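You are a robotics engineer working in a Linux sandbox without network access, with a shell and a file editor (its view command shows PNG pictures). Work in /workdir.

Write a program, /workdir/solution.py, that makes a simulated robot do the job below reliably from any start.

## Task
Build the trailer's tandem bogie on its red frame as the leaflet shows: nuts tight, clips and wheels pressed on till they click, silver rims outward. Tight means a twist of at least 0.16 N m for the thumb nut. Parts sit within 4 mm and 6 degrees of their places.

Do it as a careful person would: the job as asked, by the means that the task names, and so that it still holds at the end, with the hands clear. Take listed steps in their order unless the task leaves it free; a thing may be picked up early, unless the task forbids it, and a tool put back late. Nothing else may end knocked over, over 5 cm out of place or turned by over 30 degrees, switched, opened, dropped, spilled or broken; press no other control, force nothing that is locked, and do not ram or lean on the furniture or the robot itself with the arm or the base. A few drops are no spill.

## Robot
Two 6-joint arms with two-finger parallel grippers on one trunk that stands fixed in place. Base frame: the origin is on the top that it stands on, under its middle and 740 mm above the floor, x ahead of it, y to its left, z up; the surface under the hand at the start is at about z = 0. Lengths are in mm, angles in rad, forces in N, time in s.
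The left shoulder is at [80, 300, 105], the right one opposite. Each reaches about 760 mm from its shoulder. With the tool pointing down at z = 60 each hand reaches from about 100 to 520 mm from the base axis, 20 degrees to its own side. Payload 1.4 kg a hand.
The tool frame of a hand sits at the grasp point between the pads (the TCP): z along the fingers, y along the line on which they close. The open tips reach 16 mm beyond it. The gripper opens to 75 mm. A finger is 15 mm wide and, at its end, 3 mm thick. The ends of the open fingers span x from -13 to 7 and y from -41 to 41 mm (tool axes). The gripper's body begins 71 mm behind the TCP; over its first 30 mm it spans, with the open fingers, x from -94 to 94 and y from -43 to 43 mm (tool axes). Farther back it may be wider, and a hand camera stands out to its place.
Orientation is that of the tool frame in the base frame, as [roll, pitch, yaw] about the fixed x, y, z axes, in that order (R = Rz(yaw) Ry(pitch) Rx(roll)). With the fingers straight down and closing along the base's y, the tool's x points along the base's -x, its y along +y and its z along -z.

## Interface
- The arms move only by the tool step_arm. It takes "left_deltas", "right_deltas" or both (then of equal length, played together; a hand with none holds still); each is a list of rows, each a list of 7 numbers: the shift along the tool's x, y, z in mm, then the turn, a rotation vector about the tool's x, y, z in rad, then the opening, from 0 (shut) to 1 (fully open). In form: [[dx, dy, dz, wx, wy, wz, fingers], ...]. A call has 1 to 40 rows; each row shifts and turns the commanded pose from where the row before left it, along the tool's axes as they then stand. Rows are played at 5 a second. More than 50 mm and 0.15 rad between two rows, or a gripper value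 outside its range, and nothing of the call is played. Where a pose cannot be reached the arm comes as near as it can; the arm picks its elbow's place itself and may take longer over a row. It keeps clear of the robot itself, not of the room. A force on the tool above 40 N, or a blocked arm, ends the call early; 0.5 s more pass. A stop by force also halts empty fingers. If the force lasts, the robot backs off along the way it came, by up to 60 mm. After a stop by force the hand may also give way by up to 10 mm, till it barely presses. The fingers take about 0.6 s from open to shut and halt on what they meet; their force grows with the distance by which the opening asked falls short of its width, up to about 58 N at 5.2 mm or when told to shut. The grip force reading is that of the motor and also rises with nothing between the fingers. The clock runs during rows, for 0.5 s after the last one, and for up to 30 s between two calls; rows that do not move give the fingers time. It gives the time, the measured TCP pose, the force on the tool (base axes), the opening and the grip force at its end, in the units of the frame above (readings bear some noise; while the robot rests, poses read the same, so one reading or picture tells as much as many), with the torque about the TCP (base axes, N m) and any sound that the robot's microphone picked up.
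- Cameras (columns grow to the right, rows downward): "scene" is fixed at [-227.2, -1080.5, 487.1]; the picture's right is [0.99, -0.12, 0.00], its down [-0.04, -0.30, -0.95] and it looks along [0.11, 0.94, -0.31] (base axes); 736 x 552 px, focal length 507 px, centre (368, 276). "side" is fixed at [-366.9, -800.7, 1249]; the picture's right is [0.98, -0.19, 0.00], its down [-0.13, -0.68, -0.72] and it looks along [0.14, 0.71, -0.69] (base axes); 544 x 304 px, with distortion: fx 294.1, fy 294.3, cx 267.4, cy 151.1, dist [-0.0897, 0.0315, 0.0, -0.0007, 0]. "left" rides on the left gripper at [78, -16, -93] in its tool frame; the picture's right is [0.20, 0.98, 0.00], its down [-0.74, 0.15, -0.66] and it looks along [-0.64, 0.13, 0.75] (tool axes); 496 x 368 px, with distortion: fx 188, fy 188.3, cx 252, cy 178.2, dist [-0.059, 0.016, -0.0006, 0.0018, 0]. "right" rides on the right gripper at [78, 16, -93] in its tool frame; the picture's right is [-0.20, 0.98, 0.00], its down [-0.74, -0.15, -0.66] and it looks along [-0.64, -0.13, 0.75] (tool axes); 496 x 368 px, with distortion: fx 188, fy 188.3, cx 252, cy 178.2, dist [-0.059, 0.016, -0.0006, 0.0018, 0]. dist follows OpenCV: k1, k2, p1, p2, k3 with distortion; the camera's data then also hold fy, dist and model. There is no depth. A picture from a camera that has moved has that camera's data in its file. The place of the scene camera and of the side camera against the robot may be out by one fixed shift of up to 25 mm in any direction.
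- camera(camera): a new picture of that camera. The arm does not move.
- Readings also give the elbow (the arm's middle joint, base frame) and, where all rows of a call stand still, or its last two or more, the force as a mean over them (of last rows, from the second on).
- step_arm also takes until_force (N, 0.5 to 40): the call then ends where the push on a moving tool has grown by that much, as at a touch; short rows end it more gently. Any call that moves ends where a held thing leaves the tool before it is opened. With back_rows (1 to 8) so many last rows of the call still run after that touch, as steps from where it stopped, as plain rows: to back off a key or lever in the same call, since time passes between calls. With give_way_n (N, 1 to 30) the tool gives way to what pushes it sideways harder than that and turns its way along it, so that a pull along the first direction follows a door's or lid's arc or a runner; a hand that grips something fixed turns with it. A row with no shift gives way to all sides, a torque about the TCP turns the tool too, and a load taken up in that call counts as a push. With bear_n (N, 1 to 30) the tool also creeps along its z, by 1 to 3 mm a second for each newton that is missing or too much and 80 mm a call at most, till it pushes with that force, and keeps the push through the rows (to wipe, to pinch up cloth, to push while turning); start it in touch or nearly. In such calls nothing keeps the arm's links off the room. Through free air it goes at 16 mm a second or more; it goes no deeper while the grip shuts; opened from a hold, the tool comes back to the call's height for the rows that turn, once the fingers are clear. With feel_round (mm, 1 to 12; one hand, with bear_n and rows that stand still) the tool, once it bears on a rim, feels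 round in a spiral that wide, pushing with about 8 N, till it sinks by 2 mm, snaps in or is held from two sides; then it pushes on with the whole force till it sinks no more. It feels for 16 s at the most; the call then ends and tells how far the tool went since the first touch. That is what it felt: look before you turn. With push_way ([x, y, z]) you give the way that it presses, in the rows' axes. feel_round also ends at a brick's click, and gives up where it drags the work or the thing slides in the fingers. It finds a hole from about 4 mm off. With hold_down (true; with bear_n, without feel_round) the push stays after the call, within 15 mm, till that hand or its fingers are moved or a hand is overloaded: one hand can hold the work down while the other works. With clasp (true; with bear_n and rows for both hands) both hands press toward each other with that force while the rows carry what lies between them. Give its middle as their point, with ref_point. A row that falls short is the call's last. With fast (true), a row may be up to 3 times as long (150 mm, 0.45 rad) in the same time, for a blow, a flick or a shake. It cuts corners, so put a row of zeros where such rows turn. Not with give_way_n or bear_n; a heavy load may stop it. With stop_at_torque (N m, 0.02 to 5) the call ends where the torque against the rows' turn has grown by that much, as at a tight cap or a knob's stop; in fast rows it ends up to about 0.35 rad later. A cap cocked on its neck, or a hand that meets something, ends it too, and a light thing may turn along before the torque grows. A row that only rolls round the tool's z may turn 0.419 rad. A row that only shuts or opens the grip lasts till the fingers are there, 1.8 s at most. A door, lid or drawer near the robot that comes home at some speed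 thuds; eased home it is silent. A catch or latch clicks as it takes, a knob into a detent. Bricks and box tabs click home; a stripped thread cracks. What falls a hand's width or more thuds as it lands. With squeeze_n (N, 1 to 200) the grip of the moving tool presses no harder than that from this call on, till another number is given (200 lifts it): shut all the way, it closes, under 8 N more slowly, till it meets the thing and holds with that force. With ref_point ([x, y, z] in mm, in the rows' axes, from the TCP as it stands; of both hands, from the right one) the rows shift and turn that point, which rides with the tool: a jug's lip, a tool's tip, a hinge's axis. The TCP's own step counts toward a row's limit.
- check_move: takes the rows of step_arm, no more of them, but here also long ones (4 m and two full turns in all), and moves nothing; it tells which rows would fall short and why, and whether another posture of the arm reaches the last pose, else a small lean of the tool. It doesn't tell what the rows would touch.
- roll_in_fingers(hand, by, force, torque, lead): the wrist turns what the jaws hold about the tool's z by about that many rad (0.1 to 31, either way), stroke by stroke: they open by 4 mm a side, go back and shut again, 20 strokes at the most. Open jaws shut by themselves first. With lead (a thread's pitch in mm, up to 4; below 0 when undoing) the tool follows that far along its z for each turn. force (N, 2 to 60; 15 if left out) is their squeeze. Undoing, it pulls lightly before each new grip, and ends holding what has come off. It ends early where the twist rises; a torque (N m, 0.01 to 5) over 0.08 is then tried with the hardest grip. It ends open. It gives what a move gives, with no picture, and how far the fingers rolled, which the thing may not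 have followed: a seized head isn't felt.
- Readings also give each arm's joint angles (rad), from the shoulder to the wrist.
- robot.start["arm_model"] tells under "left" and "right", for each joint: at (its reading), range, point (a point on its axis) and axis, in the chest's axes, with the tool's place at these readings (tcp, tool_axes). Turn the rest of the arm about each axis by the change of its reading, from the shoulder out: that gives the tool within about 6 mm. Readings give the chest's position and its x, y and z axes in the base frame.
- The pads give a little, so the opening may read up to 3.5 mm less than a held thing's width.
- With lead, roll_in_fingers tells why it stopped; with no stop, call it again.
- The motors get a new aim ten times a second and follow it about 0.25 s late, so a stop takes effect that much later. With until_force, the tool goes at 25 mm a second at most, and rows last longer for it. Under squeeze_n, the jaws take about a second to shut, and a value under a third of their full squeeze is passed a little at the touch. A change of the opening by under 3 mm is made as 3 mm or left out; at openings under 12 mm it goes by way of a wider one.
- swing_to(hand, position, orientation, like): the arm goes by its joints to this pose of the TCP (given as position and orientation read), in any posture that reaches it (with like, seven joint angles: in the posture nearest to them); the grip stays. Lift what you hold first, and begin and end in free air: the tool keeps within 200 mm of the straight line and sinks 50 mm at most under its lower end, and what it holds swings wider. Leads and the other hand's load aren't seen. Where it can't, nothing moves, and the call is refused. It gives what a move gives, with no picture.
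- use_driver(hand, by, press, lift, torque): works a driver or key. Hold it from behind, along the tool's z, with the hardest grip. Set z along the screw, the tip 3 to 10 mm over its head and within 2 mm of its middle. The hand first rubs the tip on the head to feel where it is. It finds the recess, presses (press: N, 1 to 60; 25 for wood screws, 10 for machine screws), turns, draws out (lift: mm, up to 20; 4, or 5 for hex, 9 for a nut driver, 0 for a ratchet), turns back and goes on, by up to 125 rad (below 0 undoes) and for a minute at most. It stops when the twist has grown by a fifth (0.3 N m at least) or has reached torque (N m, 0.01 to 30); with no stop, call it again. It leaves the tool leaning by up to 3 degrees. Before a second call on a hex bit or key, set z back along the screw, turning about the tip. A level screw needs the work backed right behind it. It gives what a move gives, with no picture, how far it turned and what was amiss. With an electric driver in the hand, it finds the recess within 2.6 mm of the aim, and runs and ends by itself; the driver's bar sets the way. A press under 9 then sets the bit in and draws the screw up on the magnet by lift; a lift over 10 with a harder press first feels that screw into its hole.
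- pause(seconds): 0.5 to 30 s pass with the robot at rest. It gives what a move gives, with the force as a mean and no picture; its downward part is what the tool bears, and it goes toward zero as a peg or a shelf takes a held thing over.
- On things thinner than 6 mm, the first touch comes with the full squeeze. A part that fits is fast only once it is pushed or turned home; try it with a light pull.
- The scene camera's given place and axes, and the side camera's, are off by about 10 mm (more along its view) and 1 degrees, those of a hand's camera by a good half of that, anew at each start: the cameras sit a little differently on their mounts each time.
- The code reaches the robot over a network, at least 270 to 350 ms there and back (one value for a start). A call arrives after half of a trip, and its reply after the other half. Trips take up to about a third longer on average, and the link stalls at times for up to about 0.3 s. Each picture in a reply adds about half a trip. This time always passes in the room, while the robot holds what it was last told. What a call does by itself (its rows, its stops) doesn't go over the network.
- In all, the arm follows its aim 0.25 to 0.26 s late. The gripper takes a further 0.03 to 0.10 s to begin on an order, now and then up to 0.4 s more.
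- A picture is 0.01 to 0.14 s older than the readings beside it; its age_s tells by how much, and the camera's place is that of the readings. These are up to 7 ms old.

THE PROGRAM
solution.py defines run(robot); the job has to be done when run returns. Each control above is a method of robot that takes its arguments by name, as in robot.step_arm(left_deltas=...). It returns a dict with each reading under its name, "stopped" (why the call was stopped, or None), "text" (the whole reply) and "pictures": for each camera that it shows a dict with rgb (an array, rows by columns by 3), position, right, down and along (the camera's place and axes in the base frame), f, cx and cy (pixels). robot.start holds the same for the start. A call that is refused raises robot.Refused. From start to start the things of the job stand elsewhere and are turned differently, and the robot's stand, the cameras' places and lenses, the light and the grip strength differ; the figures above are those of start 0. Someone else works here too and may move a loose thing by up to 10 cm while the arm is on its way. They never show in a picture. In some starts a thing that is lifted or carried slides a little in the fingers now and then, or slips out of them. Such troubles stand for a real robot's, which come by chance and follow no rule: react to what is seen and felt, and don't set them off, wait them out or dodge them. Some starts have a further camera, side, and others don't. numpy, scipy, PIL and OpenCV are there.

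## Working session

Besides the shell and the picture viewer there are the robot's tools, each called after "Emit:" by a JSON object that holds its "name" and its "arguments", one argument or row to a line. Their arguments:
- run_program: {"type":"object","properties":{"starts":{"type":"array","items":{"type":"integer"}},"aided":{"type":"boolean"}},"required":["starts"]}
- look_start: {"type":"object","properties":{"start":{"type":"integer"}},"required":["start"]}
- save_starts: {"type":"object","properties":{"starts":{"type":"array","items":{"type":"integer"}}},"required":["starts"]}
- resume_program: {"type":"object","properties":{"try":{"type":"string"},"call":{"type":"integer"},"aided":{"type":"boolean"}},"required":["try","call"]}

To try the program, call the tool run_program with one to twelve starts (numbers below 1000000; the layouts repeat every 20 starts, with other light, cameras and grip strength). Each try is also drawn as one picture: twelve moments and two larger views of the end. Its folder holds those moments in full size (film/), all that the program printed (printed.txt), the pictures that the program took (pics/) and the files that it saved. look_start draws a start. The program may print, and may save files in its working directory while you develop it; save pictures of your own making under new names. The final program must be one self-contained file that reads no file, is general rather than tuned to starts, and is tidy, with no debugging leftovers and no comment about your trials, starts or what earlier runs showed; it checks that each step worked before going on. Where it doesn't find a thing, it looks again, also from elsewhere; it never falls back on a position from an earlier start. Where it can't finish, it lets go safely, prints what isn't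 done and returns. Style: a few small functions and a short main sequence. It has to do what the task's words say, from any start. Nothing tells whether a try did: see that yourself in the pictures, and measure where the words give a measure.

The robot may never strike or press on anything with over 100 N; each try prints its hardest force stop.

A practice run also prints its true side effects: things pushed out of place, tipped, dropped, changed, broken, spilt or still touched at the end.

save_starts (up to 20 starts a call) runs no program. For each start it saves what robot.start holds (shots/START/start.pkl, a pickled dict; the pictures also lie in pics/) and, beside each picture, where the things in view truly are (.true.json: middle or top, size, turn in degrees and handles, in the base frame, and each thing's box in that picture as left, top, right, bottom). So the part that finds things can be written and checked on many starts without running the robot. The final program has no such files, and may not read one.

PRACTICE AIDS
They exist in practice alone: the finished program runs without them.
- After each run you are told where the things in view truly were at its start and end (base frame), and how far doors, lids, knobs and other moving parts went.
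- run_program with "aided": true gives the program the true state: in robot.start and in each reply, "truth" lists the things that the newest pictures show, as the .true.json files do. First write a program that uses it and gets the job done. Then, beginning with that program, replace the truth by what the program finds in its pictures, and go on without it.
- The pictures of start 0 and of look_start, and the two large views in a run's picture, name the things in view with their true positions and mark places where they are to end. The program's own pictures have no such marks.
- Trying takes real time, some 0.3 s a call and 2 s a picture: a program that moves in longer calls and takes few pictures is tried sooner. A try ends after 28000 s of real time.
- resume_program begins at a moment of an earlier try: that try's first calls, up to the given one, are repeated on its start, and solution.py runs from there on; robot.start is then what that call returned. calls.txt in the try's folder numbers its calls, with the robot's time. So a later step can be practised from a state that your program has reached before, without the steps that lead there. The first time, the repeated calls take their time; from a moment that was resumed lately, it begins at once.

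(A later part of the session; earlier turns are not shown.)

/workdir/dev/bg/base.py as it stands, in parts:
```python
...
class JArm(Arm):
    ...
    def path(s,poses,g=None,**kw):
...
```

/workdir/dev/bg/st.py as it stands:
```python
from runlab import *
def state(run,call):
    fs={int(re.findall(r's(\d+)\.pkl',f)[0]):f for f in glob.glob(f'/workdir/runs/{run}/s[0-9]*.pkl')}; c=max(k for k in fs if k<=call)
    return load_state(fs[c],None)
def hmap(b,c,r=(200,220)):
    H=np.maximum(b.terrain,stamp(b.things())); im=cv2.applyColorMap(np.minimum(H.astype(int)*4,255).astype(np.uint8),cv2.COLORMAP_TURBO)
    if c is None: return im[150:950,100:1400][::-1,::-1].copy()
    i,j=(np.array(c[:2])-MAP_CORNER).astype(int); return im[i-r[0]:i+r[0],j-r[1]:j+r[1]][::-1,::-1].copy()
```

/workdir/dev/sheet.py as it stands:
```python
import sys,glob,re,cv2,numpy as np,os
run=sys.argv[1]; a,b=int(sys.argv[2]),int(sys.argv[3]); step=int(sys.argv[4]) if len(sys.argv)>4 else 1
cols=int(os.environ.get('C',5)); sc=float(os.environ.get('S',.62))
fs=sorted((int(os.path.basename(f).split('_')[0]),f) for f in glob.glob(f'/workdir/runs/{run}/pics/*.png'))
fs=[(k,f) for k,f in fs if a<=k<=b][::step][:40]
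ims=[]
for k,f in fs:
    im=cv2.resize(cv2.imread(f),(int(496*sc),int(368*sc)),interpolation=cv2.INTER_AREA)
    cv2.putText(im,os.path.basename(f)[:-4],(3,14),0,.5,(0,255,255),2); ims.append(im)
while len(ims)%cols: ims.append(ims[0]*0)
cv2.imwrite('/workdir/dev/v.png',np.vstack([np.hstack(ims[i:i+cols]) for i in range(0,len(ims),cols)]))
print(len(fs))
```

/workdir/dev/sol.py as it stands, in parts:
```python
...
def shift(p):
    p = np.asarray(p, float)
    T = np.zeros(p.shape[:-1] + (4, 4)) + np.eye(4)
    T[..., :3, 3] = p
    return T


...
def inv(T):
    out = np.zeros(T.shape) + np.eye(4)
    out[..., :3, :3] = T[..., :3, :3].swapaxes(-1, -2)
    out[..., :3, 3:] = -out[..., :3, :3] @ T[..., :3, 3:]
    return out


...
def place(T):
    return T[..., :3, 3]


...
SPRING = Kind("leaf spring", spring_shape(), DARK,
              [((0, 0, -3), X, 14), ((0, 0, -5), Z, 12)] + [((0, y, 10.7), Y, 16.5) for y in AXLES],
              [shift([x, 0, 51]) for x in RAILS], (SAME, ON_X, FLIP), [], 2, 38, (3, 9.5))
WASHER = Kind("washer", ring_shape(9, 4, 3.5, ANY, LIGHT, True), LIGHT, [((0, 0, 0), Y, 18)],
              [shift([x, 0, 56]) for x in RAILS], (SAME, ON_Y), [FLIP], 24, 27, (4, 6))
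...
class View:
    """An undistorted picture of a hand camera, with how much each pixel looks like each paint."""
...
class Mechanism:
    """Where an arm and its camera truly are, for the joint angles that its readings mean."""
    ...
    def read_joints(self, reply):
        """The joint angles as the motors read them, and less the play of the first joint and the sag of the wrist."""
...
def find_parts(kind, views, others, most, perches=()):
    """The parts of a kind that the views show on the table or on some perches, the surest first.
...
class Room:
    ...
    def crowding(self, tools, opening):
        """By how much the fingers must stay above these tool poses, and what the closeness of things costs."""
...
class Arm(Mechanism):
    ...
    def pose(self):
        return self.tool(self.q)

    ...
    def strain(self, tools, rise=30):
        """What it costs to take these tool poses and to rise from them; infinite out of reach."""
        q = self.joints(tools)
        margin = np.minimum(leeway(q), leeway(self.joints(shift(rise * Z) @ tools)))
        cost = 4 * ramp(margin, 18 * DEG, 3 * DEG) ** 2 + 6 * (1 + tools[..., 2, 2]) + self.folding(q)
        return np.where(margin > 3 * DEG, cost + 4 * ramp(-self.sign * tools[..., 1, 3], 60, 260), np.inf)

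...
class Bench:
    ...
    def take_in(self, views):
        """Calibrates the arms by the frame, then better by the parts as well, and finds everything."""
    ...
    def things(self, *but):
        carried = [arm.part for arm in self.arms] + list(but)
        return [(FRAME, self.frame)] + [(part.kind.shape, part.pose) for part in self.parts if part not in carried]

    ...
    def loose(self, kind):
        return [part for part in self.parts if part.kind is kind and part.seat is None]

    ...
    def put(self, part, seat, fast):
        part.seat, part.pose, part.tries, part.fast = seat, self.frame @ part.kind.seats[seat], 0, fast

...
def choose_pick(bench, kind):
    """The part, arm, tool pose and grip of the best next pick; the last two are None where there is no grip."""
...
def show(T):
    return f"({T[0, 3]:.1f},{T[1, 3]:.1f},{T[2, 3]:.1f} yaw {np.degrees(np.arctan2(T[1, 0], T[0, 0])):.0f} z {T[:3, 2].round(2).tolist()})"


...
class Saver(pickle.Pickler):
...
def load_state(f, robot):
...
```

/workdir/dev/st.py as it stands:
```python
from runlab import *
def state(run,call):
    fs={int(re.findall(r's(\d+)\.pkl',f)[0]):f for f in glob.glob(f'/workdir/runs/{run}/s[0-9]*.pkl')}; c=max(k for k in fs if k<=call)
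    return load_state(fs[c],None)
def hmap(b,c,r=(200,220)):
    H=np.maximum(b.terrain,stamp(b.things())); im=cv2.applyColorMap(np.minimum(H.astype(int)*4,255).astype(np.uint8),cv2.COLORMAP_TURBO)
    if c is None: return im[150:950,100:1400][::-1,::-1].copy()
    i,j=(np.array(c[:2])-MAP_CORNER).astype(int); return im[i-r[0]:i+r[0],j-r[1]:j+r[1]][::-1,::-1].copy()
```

View /workdir/dev/v.png

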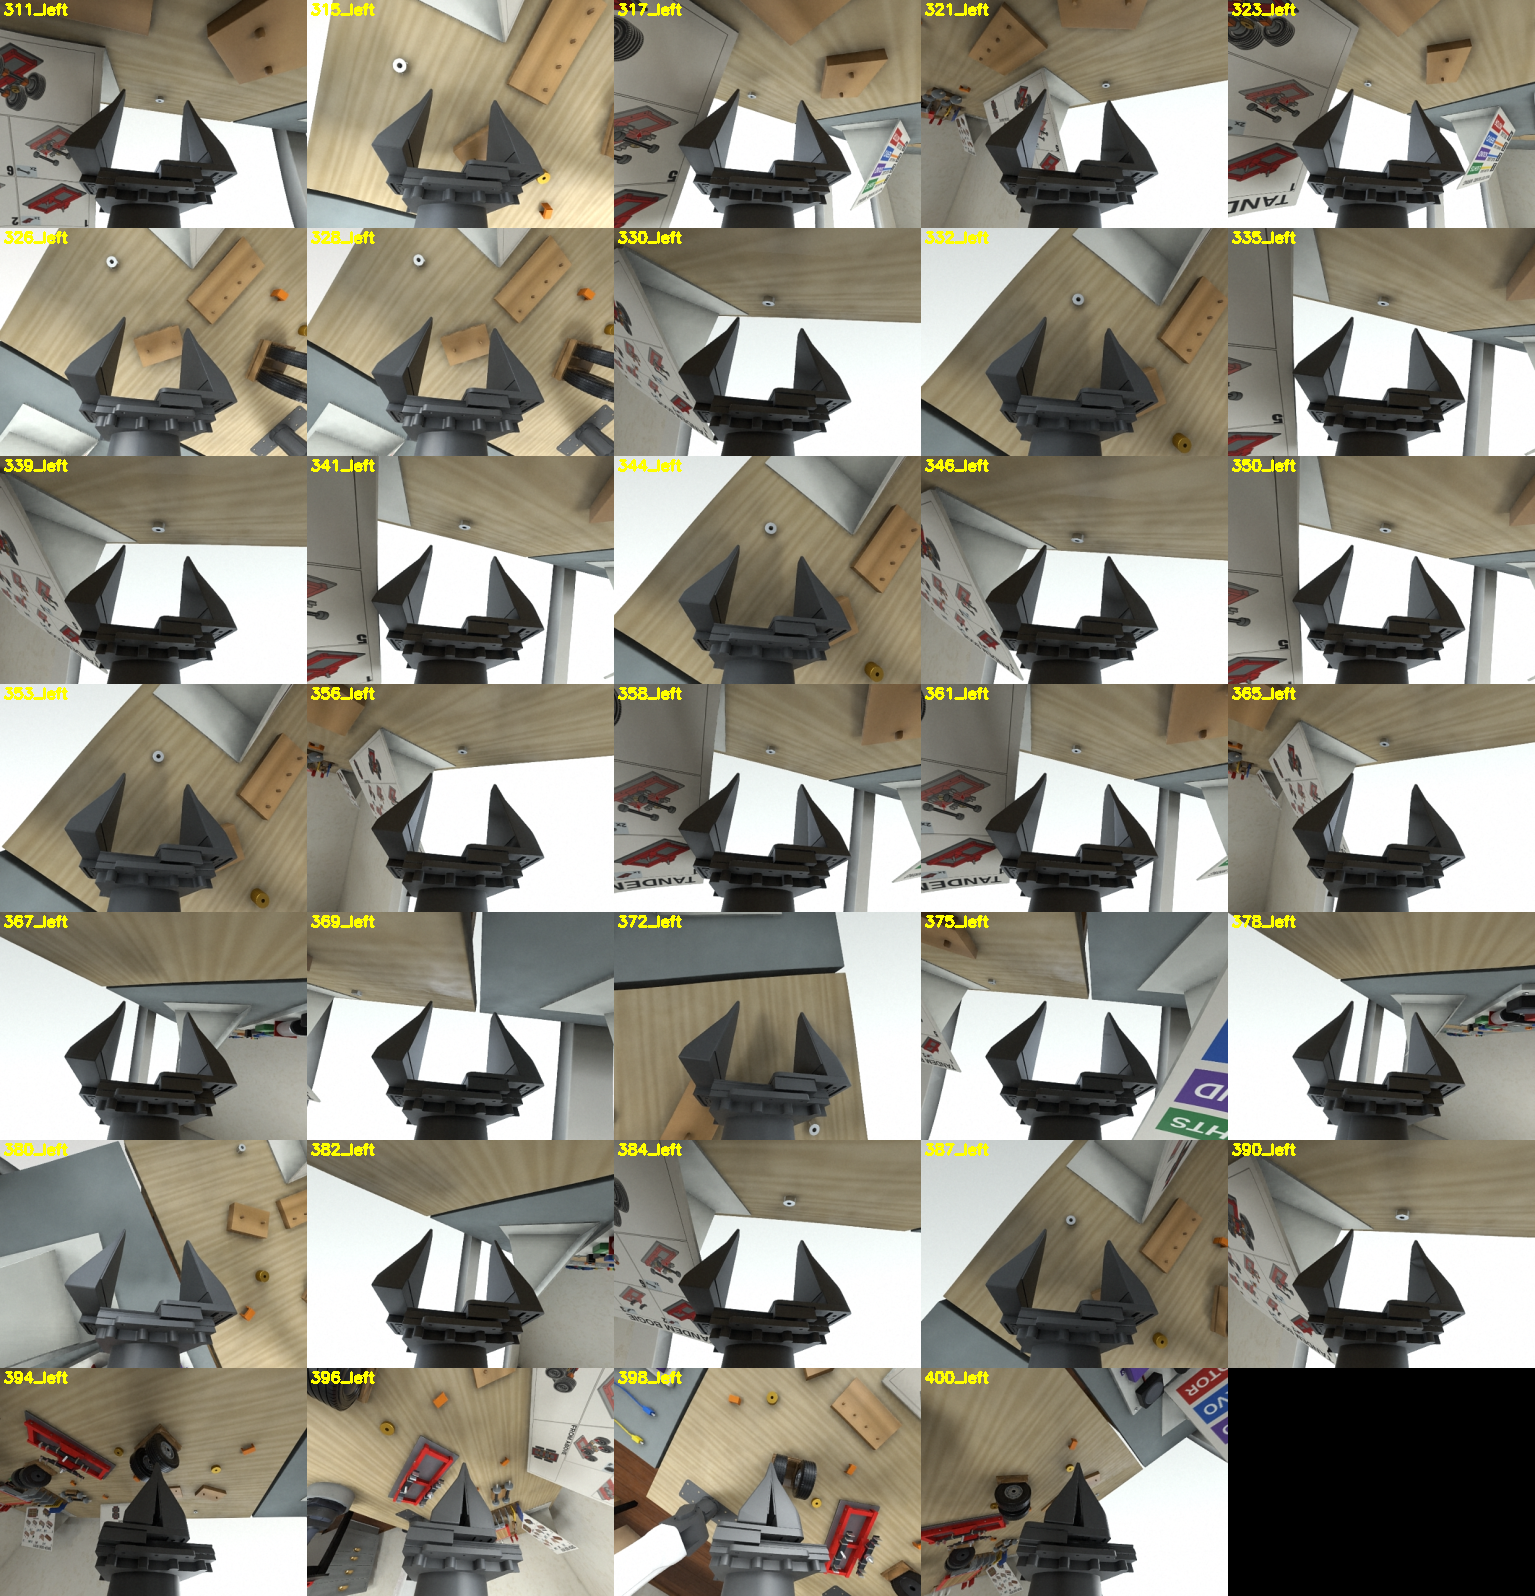

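```bash
cd /workdir/dev; cat > rebuild.py <<'EOF'
from st import *
import json,os
def files(run,a,b):
    fs=sorted((int(os.path.basename(f).split('_')[0]),f) for f in glob.glob(f'/workdir/runs/{run}/pics/*.png'))
    return [(k,f) for k,f in fs if a<=k<=b and k>0]
def mkview(b,f,opening):
    d=json.load(open(f[:-4]+'.json')); d['rgb']=cv2.imread(f)[...,::-1].copy()
    arm=b.arms['right' in f]; C=np.eye(4); C[:3,:3]=np.array([d['right'],d['down'],d['along']]).T; C[:3,3]=d['position']
    u,_,vt=np.linalg.svd(C[:3,:3]); C[:3,:3]=u@vt
    T=C@inv(Mechanism(arm.side).mount); arm.pan=None
    arm.read,arm.q=arm.read_joints({arm.side+'_position':place(T),arm.side+'_orientation':Rotation.from_matrix(T[:3,:3]).as_euler('xyz')})
    return View(arm,d,arm.q,opening)
def surveyed(run):
    f=f'/workdir/runs/{run}/s51.pkl'
    b=state('048_start63',0)
    if os.path.exists(f): return load_state(f,None)
    views=[mkview(b,g,[75,75,75,37.5][k%11] if k%11<4 else 0) for k,(_,g) in enumerate(files(run,0,999)[:22])]
    b.take_in(views); Saver(open(f,'wb')).dump(b); return b
EOF
cat > /tmp/t.py <<'EOF'
from rebuild import *
run='049_start106'
b=surveyed(run)
vs=[mkview(b,f,75) for k,f in files(run,330,335)]
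ps=find_parts(WASHER,vs,b.things(),1); print([(show(p.pose),p.quality) for p in ps])
im=hmap(b,None)
for p in ps: cv2.circle(im,(int(1400-720-p.pose[1,3]),int(950-200-p.pose[0,3])),9,(255,255,255),1)
cv2.imwrite('v.png',im)
EOF
OMP_NUM_THREADS=1 PYTHONPATH=.:$PYTHONPATH python /tmp/t.py 2>&1 | grep -v "^shine\|^pair\|^calib" | cut -c1-150
```

```text
fingers left 0.66 [ 0.7  -2.92 -7.01 -1.64 -0.25  0.51]
fingers right 0.65 [ 2.81 -0.21 -3.34  0.46 -1.74  0.55]
found wheel (279.4,207.9,50.0 yaw 26 z [-0.44, 0.9, -0.0]) 0.74 1.4
found wheel (304.9,156.5,50.0 yaw 26 z [-0.44, 0.9, -0.0]) 0.74 3.62
found wheel (266.3,-288.8,50.0 yaw -1 z [-0.02, -1.0, -0.0]) 0.72 2.06
found wheel (265.1,-346.2,50.0 yaw -1 z [-0.02, -1.0, -0.0]) 0.72 0.8
found axle (439.3,-323.1,23.2 yaw -11 z [-0.19, -0.98, 0.0]) 0.66 0
found axle (487.1,-331.5,22.9 yaw -11 z [-0.19, -0.98, 0.01]) 0.65 0
found leaf spring (463.9,98.7,19.6 yaw -47 z [-0.39, 0.02, 0.92]) 0.71 0
found leaf spring (641.0,334.6,12.2 yaw -93 z [0.11, -0.68, 0.72]) 0.54 0
found clip (396.8,70.8,5.9 yaw 102 z [-0.0, 0.0, 1.0]) 0.78 0
found clip (345.1,395.6,5.1 yaw -159 z [0.0, 0.0, 1.0]) 0.73 0
found clip (498.6,-159.8,6.1 yaw -61 z [0.0, -0.0, 1.0]) 0.7 0
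found clip (373.3,-243.5,6.5 yaw 64 z [-0.0, 0.0, 1.0]) 0.67 0
found thumb nut (276.8,71.7,4.7 yaw -1 z [0.0, 0.0, 1.0]) 0.78 0
found thumb nut (401.3,327.2,4.0 yaw -65 z [-0.0, 0.0, 1.0]) 0.74 0
found washer (443.7,7.1,1.7 yaw -122 z [-0.0, -0.0, 1.0]) 0.74 0
found washer (601.8,228.2,4.2 yaw -175 z [-0.0, -0.0, 1.0]) 0.64 0
[('(688.5,248.0,4.9 yaw -171 z [0.0, -0.01, 1.0])', np.float64(0.7370824138203775))]
```

View /workdir/dev/v.png

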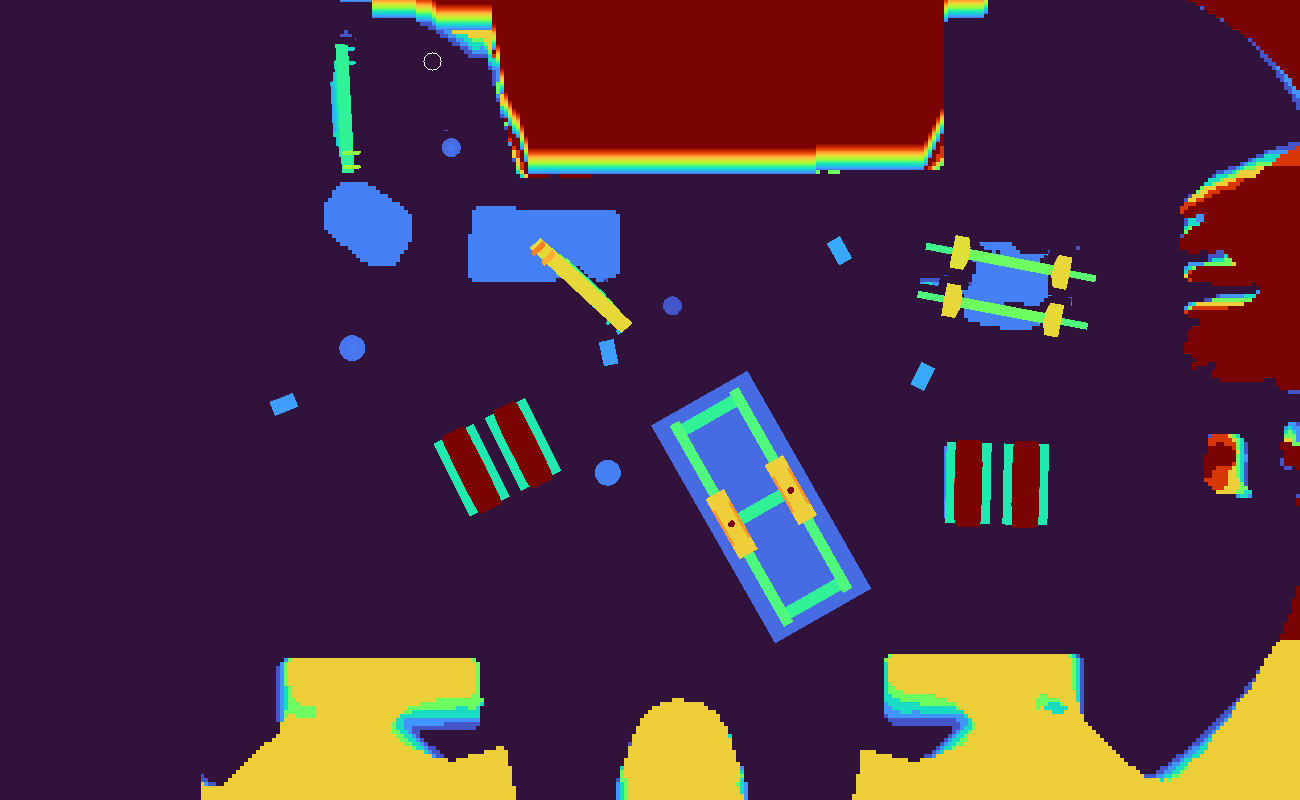

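```bash
cd /workdir/dev; cat > /tmp/t.py <<'EOF'
from rebuild import *
run='049_start106'
b=surveyed(run)
for k,p in enumerate(b.loose(SPRING)): b.put(p,k,False); p.checked=True
w=b.loose(WASHER); b.put(w[0],0,False); w[0].checked=True
p=w[1]; b.busy=b.arms[0]; arm=b.arms[0]
for pos in ((688.5,248,4),(670,248,4),(688,300,4),(700,330,4),(690,400,4),(660,500,4),(600,560,4)):
    p.pose=shift(pos)
    room=b.room(p)
    tools=(p.pose@WASHER.symmetries[:,None,None]@WASHER.grips).reshape(-1,4,4)
    us=np.broadcast_to(WASHER.usable,(len(WASHER.symmetries),)+WASHER.usable.shape).ravel()
    tools=tools[us&(tools[:,2,2]<-.35)]
    st=arm.strain(tools); k=np.isfinite(st)
    lift,cr=room.crowding(tools[k],np.full(k.sum(),18.))
    o=np.argsort(st[k]+cr)[:4]
    print(pos,len(tools),k.sum(),[(round(st[k][i],1),round(float(cr[i]),1),round(float(lift[i]),1),tools[k][i,:3,2].round(2).tolist()) for i in o])
    print('   ',choose_pick(b,WASHER)[3])
EOF
OMP_NUM_THREADS=1 PYTHONPATH=.:$PYTHONPATH python /tmp/t.py 2>&1 | cut -c1-330
```

```text
(688.5, 248, 4) 1248 60 [(np.float64(1.9), 2.6, 3.9, [0.64, 0.0, -0.77]), (np.float64(1.9), 2.6, 3.9, [0.64, -0.0, -0.77]), (np.float64(1.9), 2.6, 3.9, [0.64, 0.0, -0.77]), (np.float64(1.9), 2.6, 3.9, [0.64, -0.0, -0.77])]
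choose washer [[8.9]] stops 0 [0.] 0 1
    Grip(width=np.float64(18.0), mounts=np.True_, slant=0)
(670, 248, 4) 1248 76 [(np.float64(1.4), 2.6, 3.9, [0.64, 0.0, -0.77]), (np.float64(1.4), 2.6, 3.9, [0.62, 0.17, -0.77]), (np.float64(1.4), 2.6, 3.9, [0.56, -0.32, -0.77]), (np.float64(1.4), 2.6, 3.9, [0.62, -0.17, -0.77])]
choose washer [[8.5]] stops 0 [0.] 0 1
    Grip(width=np.float64(18.0), mounts=np.True_, slant=0)
(688, 300, 4) 1248 64 [(np.float64(1.4), 2.6, 3.9, [0.64, 0.0, -0.77]), (np.float64(1.4), 2.6, 3.9, [0.64, -0.0, -0.77]), (np.float64(1.4), 2.6, 3.9, [0.64, 0.0, -0.77]), (np.float64(1.4), 2.6, 3.9, [0.64, -0.0, -0.77])]
choose washer [[8.5]] stops 0 [0.] 0 1
    Grip(width=np.float64(18.0), mounts=np.True_, slant=0)
(700, 330, 4) 1248 48 [(np.float64(3.0), inf, 4.2, [0.87, 0.0, -0.5]), (np.float64(2.1), inf, 4.2, [0.77, 0.0, -0.64]), (np.float64(3.0), inf, 4.2, [0.84, 0.22, -0.5]), (np.float64(2.1), inf, 4.2, [0.74, 0.2, -0.64])]
choose washer [[60.0]] stops 190 [0.] 0 1
awkward inf Grip(width=np.float64(18.0), mounts=True, slant=0)
    None
(690, 400, 4) 1248 52 [(np.float64(3.0), inf, 4.2, [0.87, 0.0, -0.5]), (np.float64(2.1), inf, 4.2, [0.77, 0.0, -0.64]), (np.float64(3.0), inf, 4.2, [0.84, 0.22, -0.5]), (np.float64(2.1), inf, 4.2, [0.74, 0.2, -0.64])]
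choose washer [[60.0]] stops 190 [0.] 0 1
awkward inf Grip(width=np.float64(18.0), mounts=True, slant=0)
    None
(660, 500, 4) 1248 60 [(np.float64(2.0), 0.1, 3.9, [0.62, 0.17, -0.77]), (np.float64(2.0), 0.1, 3.9, [0.62, 0.17, -0.77]), (np.float64(2.0), 0.1, 3.9, [0.62, 0.17, -0.77]), (np.float64(2.0), 0.1, 3.9, [0.62, 0.17, -0.77])]
choose washer [[6.6]] stops 0 [0.] 0 1
    Grip(width=np.float64(18.0), mounts=np.True_, slant=0)
(600, 560, 4) 1248 92 [(np.float64(1.4), 0.1, 3.9, [0.64, 0.0, -0.77]), (np.float64(1.4), 0.1, 3.9, [0.62, 0.17, -0.77]), (np.float64(1.4), 0.1, 3.9, [0.45, 0.45, -0.77]), (np.float64(1.4), 0.1, 3.9, [0.56, 0.32, -0.77])]
choose washer [[6.0]] stops 0 [0.] 0 1
    Grip(width=np.float64(18.0), mounts=np.True_, slant=0)
```

```bash
cd /workdir/dev; python - <<'EOF'
from rebuild import *
print([k for k,f in files('049_start106',400,1000)])
EOF
C=6 S=.52 python sheet.py 049_start106 560 760
```

```text
[400, 402, 404, 406, 409, 411, 413, 415, 420, 422, 424, 426, 428, 432, 434, 436, 439, 441, 443, 446, 448, 451, 457, 459, 461, 463, 465, 468, 470, 472, 474, 476, 478, 483, 485, 487, 489, 491, 494, 496, 498, 501, 503, 505, 511, 513, 515, 518, 520, 522, 524, 526, 528, 530, 532, 535, 537, 539, 544, 546, 548, 550, 552, 555, 557, 559, 562, 565, 567, 569, 571, 574, 580, 593, 596, 599, 604, 622, 625, 628, 636, 640, 643, 646, 653, 661, 663, 667, 670, 672, 674, 677, 679, 681, 683, 685, 689, 692, 699, 701, 703, 705, 707, 709, 711, 713, 715, 717, 719, 724, 727, 729, 731, 733, 736, 738, 740, 742, 744, 746, 748, 750, 754, 757, 759, 763, 770, 772, 774, 776, 778, 780, 782, 784, 786, 789, 791, 796, 798, 800, 802, 804, 807, 809, 811, 813, 815, 817, 820, 823, 826, 830, 844, 847, 849, 853, 886, 889, 891, 893, 896, 898, 901, 908, 913, 916, 918, 921, 923, 925, 927, 929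, 931, 933, 935, 937, 939, 941, 946, 948, 950, 952, 954, 958, 960, 962, 965, 967, 969, 971, 973, 976, 983, 985, 987, 989, 991, 993, 995, 998, 1000]
40
```

View /workdir/dev/v.png

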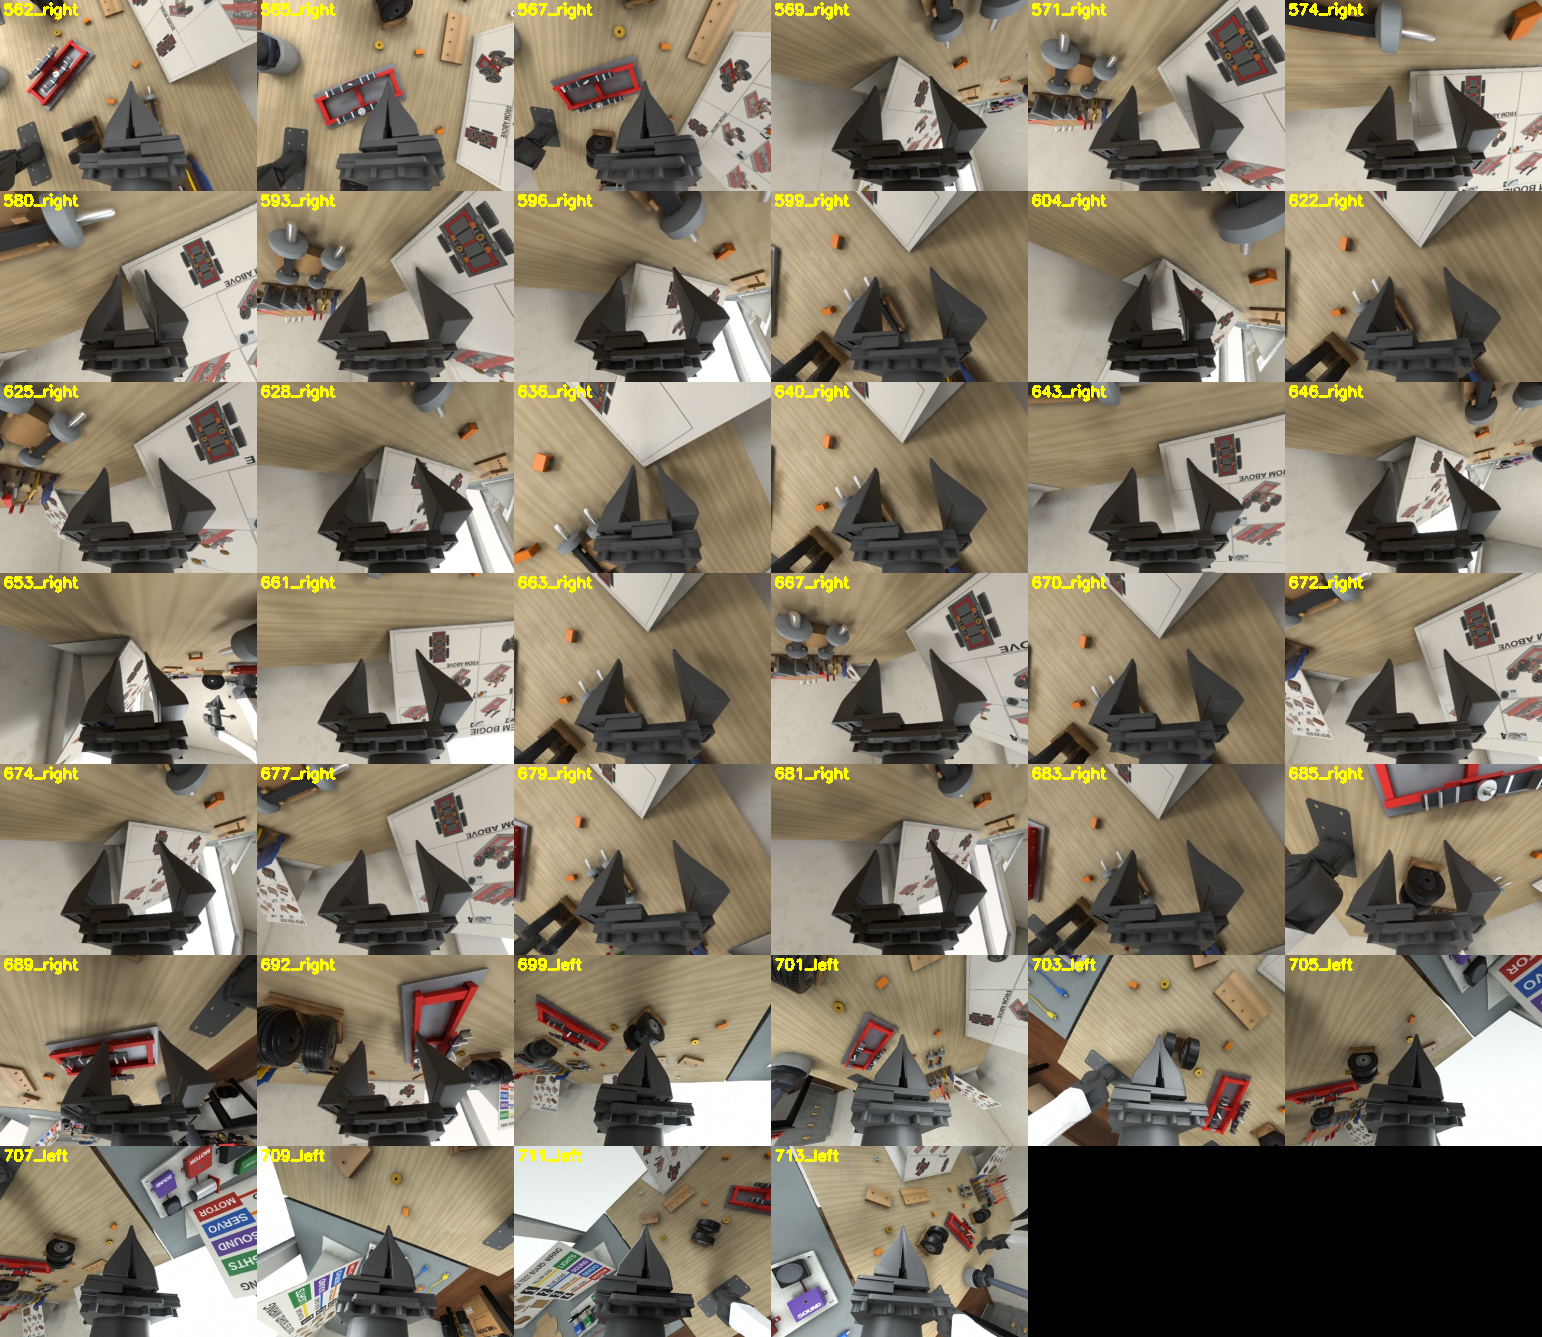

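```bash
cd /workdir/dev; C=6 S=.52 python sheet.py 049_start106 817 925
```

```text
23
```

View /workdir/dev/v.png

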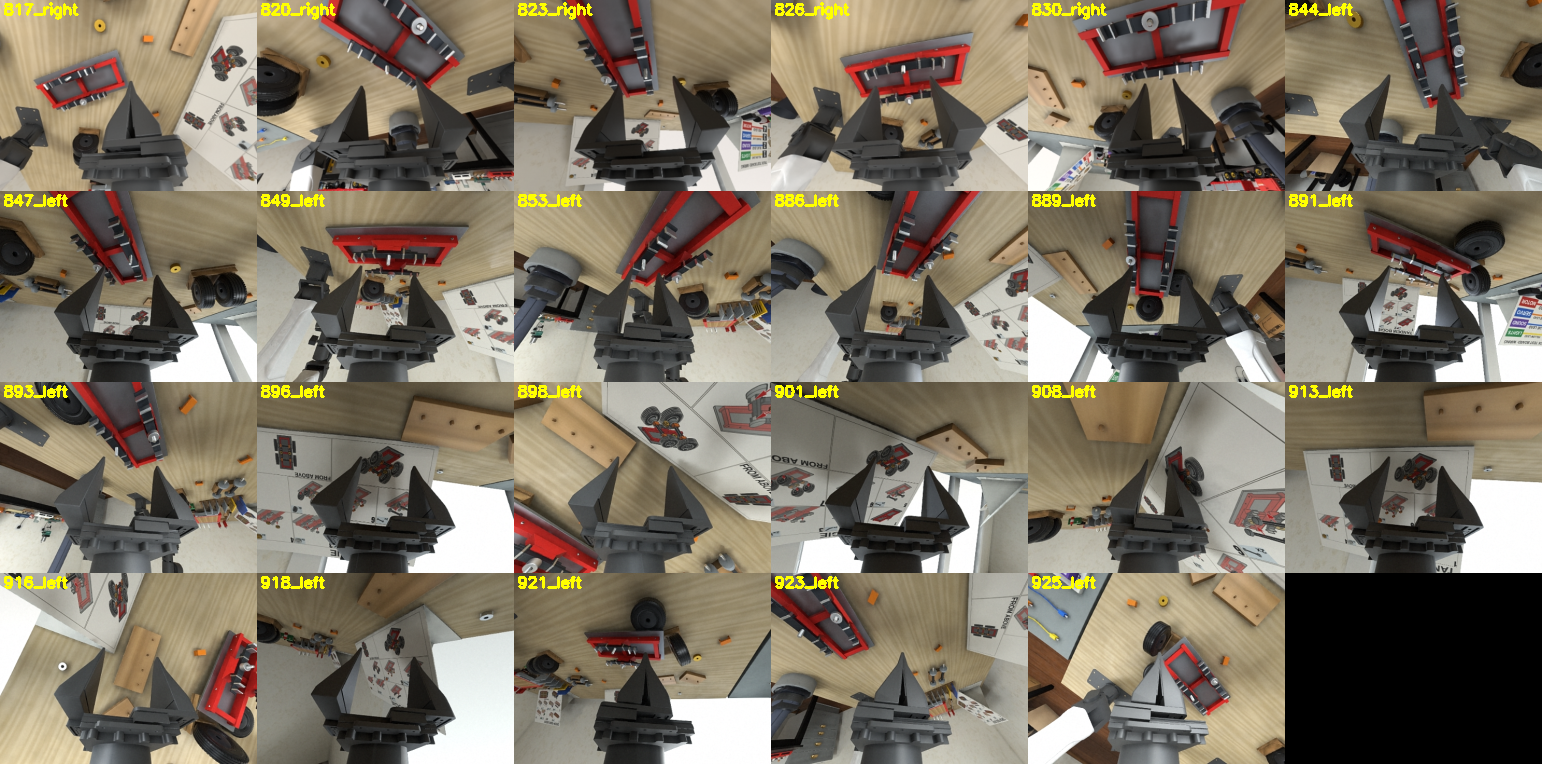

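```bash
cd /workdir/dev; head -12 ../runs/049_start102/printed.txt | cut -c1-130; python - <<'EOF'
from rebuild import *
print([k for k,f in files('049_start102',950,1500)])
EOF
C=6 S=.52 python sheet.py 049_start102 1000 1290
```

```text
Step 29 didn't work: stopped in row 9 (right hand): the held thing left the tool; the commanded pose is now the measured one
Step 32 didn't work: the wheel isn't where it was
Step 33 didn't work: the wheel isn't where it was
Step 34 didn't work: the wheel isn't where it was
Step 39 didn't work: the wheel isn't where it was
Step 40 didn't work: the wheel isn't where it was
Step 41 didn't work: the wheel isn't where it was
Step 43 didn't work: no room to stand the wheel up
Step 44 didn't work: no room to stand the wheel up
Step 45 didn't work: no room to stand the wheel up
Step 46 didn't work: no room to stand the wheel up
Step 47 didn't work: no room to stand the wheel up
[957, 971, 984, 986, 989, 992, 1003, 1006, 1009, 1013, 1016, 1019, 1040, 1043, 1046, 1048, 1050, 1053, 1055, 1058, 1061, 1063, 1065, 1067, 1069, 1072, 1078, 1080, 1084, 1095, 1098, 1141, 1153, 1155, 1158, 1162, 1174, 1199, 1213, 1218, 1220, 1223, 1225, 1228, 1230, 1232, 1234, 1240, 1242, 1246, 1248, 1250, 1252, 1254, 1256, 1258, 1260, 1262, 1264, 1266, 1272, 1274, 1276, 1278, 1280, 1282, 1284, 1286, 1288, 1290, 1292, 1294, 1297, 1306, 1309, 1312, 1323, 1348, 1359, 1361, 1380, 1383, 1386, 1406, 1409, 1412, 1431, 1434, 1437, 1456, 1459, 1462, 1480, 1483, 1487]
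40
```

View /workdir/dev/v.png

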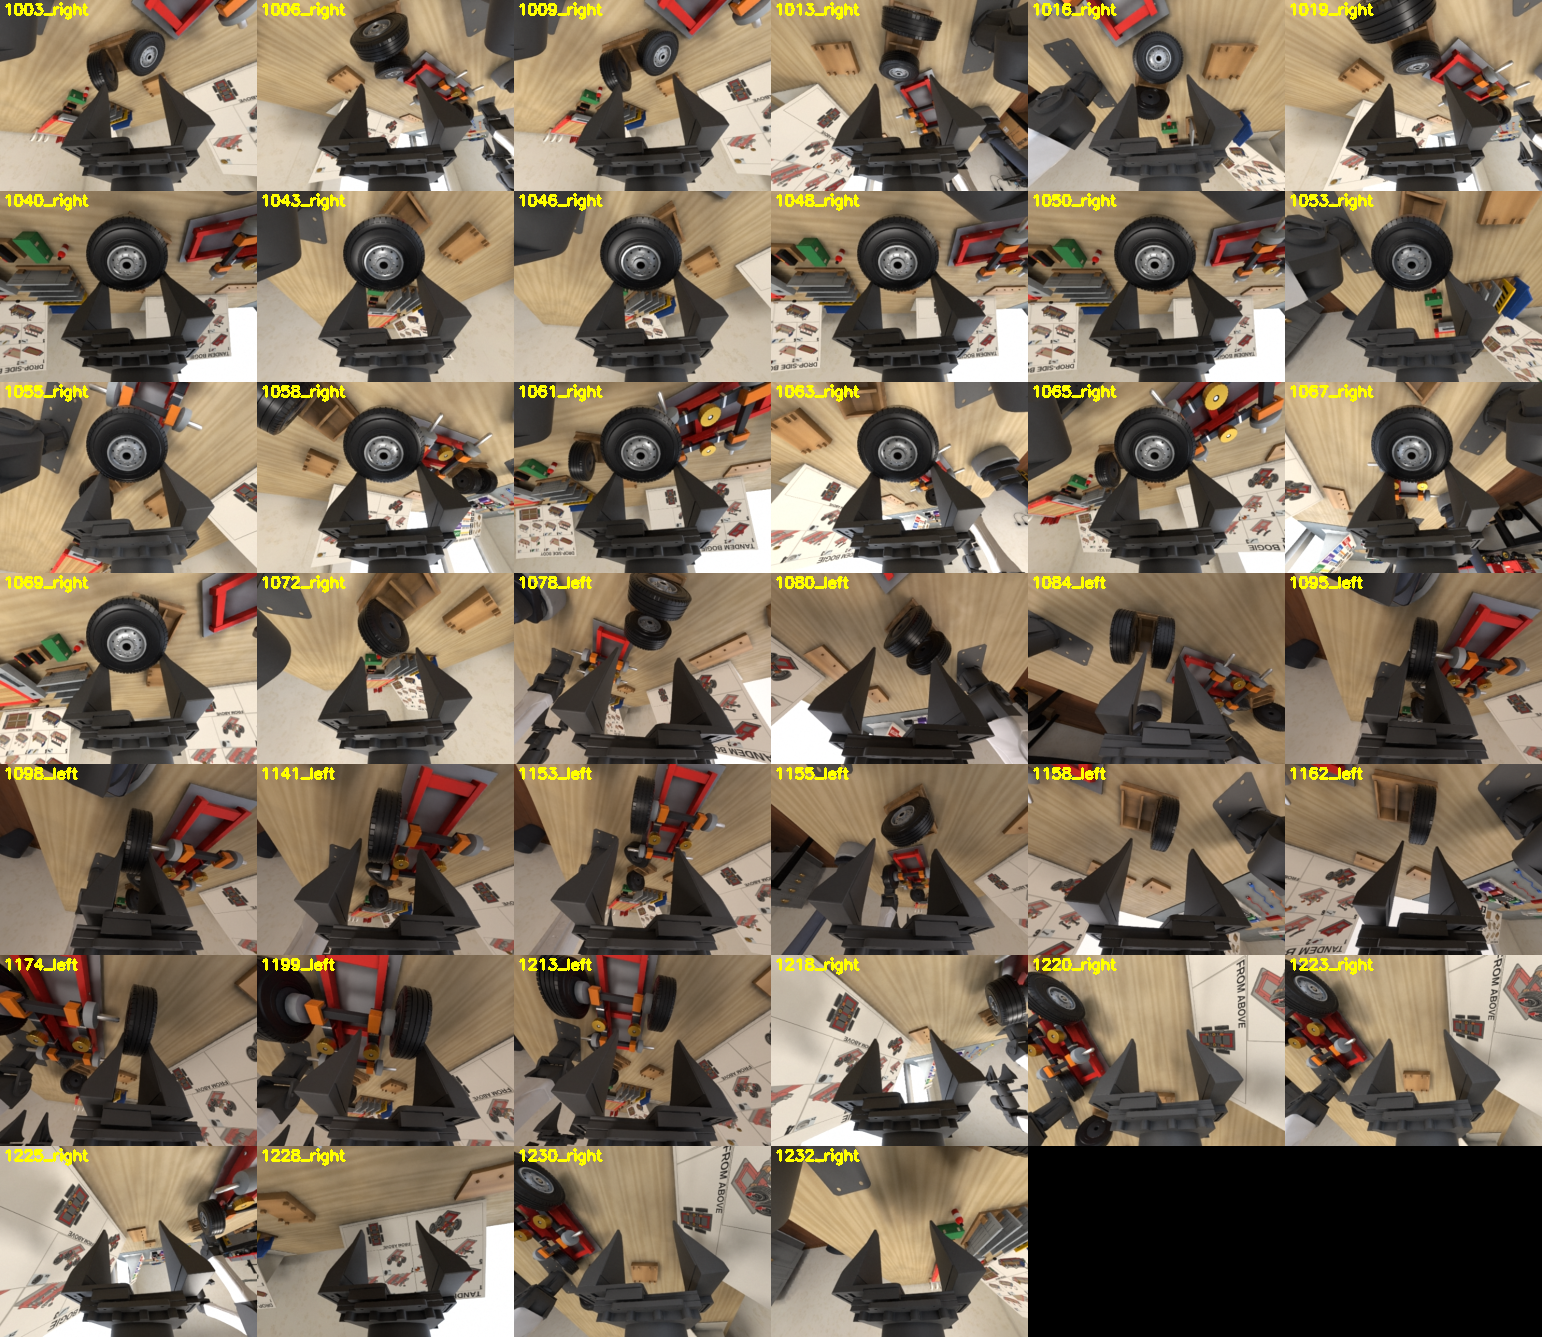

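```bash
cd /workdir/dev; grep -l "wedged" ../runs/*/log.txt | while read f; do echo $f; grep "wedged\|FORCED" $f | tr '\n' ';' | cut -c1-300; echo; done; C=6 S=.52 python sheet.py 049_start102 1290 2100 2
```

```text
../runs/039_start4/log.txt
[98] wedged 74.2;

../runs/041_start20/log.txt
[1144] FORCED DROP (385.6,-310.5,47.7 yaw -115 z [0.83, 0.0, 0.55]);[1176] wedged 74.4;

../runs/041_start25/log.txt
[1207] FORCED DROP (367.6,-259.2,47.6 yaw 48 z [0.71, -0.42, 0.56]);[1235] wedged 74.5;

../runs/041_start29/log.txt
[1037] FORCED DROP (357.1,44.5,44.3 yaw -120 z [0.71, -0.43, 0.55]);[1068] wedged 74.4;

../runs/041_start31/log.txt
[1529] FORCED DROP (260.0,17.4,47.4 yaw 31 z [0.41, -0.72, 0.56]);[1562] wedged 74.2;

../runs/041_start35/log.txt
[1155] FORCED DROP (270.1,307.9,48.5 yaw 30 z [-0.42, 0.72, -0.55]);[1184] wedged 0.0;[1215] wedged 73.7;

../runs/041_start37/log.txt
[1170] FORCED DROP (242.5,77.8,47.0 yaw -108 z [0.71, -0.42, 0.57]);[1204] wedged 74.2;[1544] wedged 74.3;

../runs/045_start57/log.txt
[1681] wedged 74.2;[1716] wedged 74.5;

40
```

View /workdir/dev/v.png

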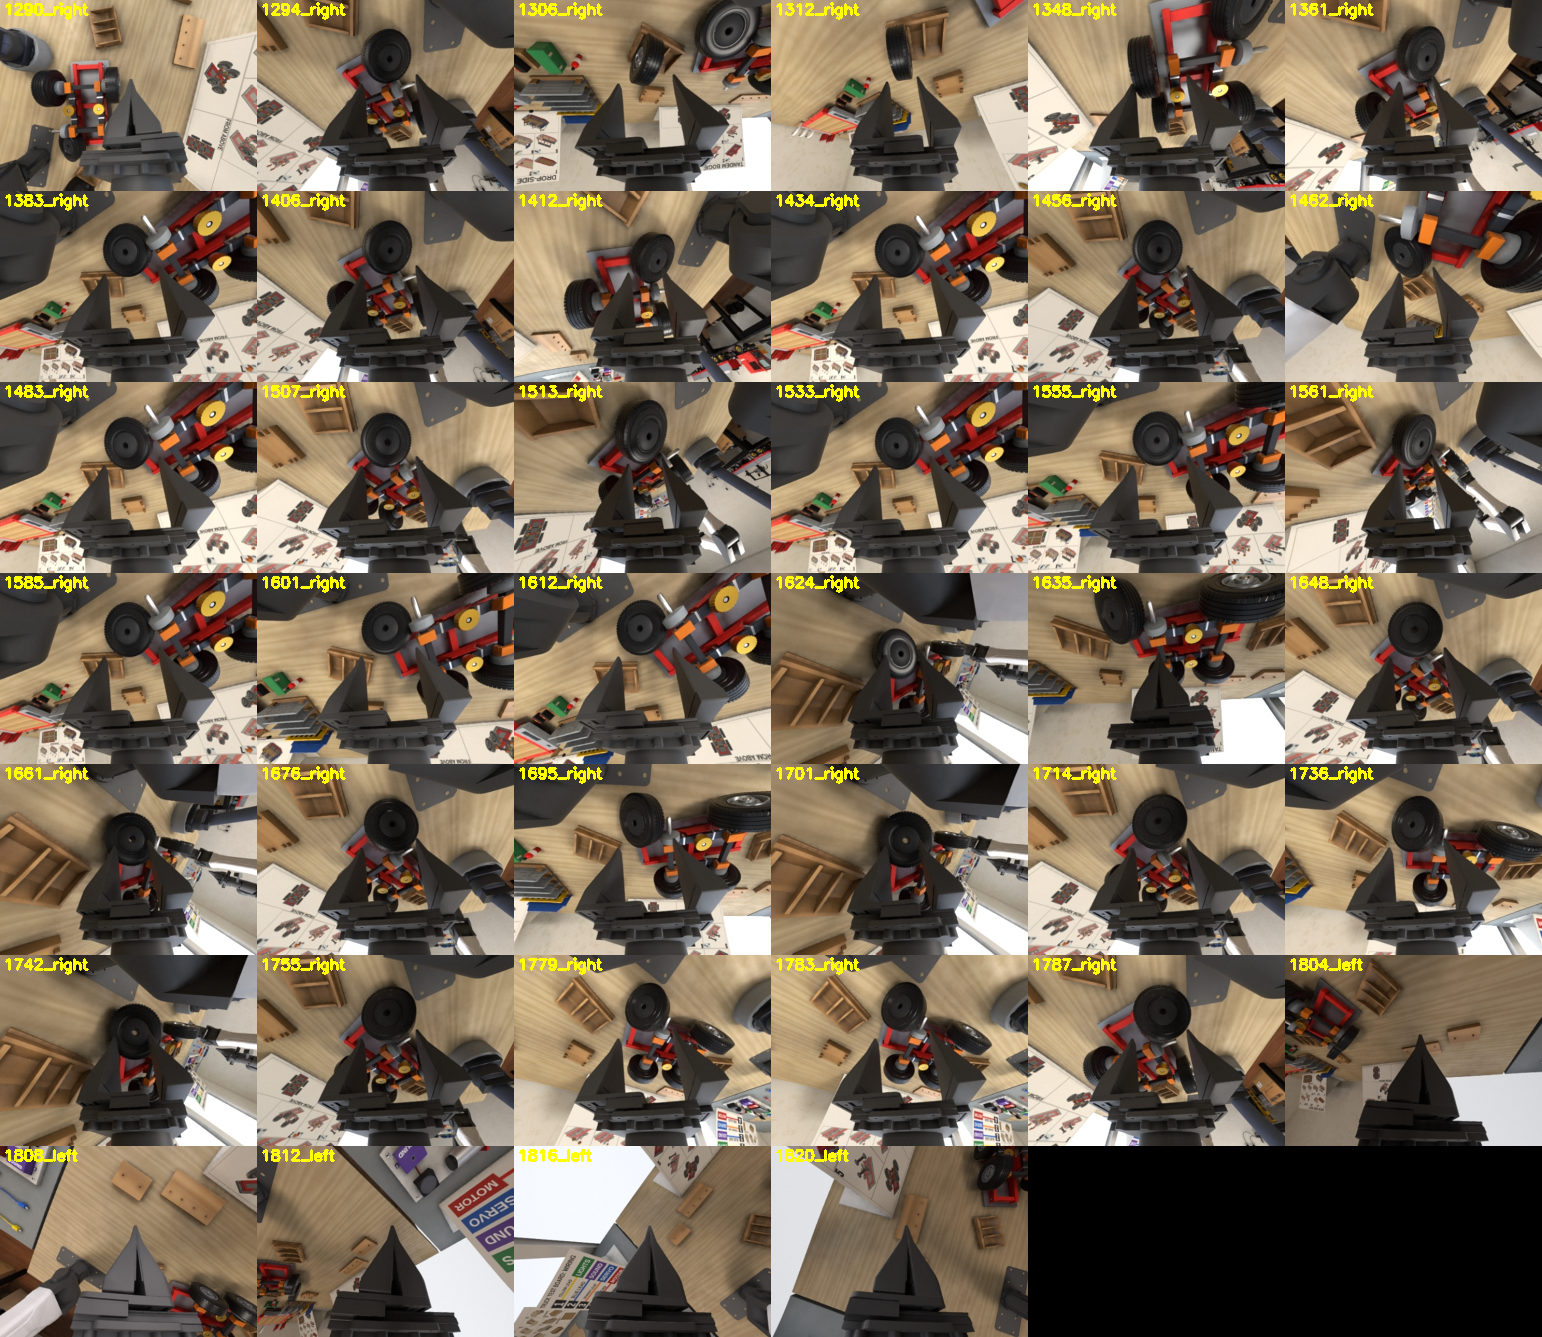

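```bash
cd /workdir/dev; python - <<'EOF'
from rebuild import *
print([k for k,f in files('049_start105',800,1150)])
EOF
C=6 S=.52 python sheet.py 049_start105 850 1060; for r in 048_start65 047_start45; do grep "TROUBLE" ../runs/$r/log.txt | cut -c1-100; done
```

```text
[804, 807, 811, 816, 827, 839, 852, 854, 856, 859, 861, 873, 875, 878, 880, 902, 904, 906, 909, 929, 931, 933, 935, 961, 963, 965, 969, 989, 991, 993, 995, 1014, 1017, 1019, 1021, 1033, 1047, 1049, 1051, 1053, 1063, 1083, 1102, 1107, 1110, 1115, 1124, 1149]
34
[608] TROUBLE stopped in row 6 (left hand): the held thing left the tool; the commanded pose is now 
[875] TROUBLE the arm fell short
[891] TROUBLE the arm fell short
[906] TROUBLE the arm fell short
[919] TROUBLE the arm fell short
[934] TROUBLE the arm fell shortgrep: ../runs/047_start45/log.txt: No such file or directory
```

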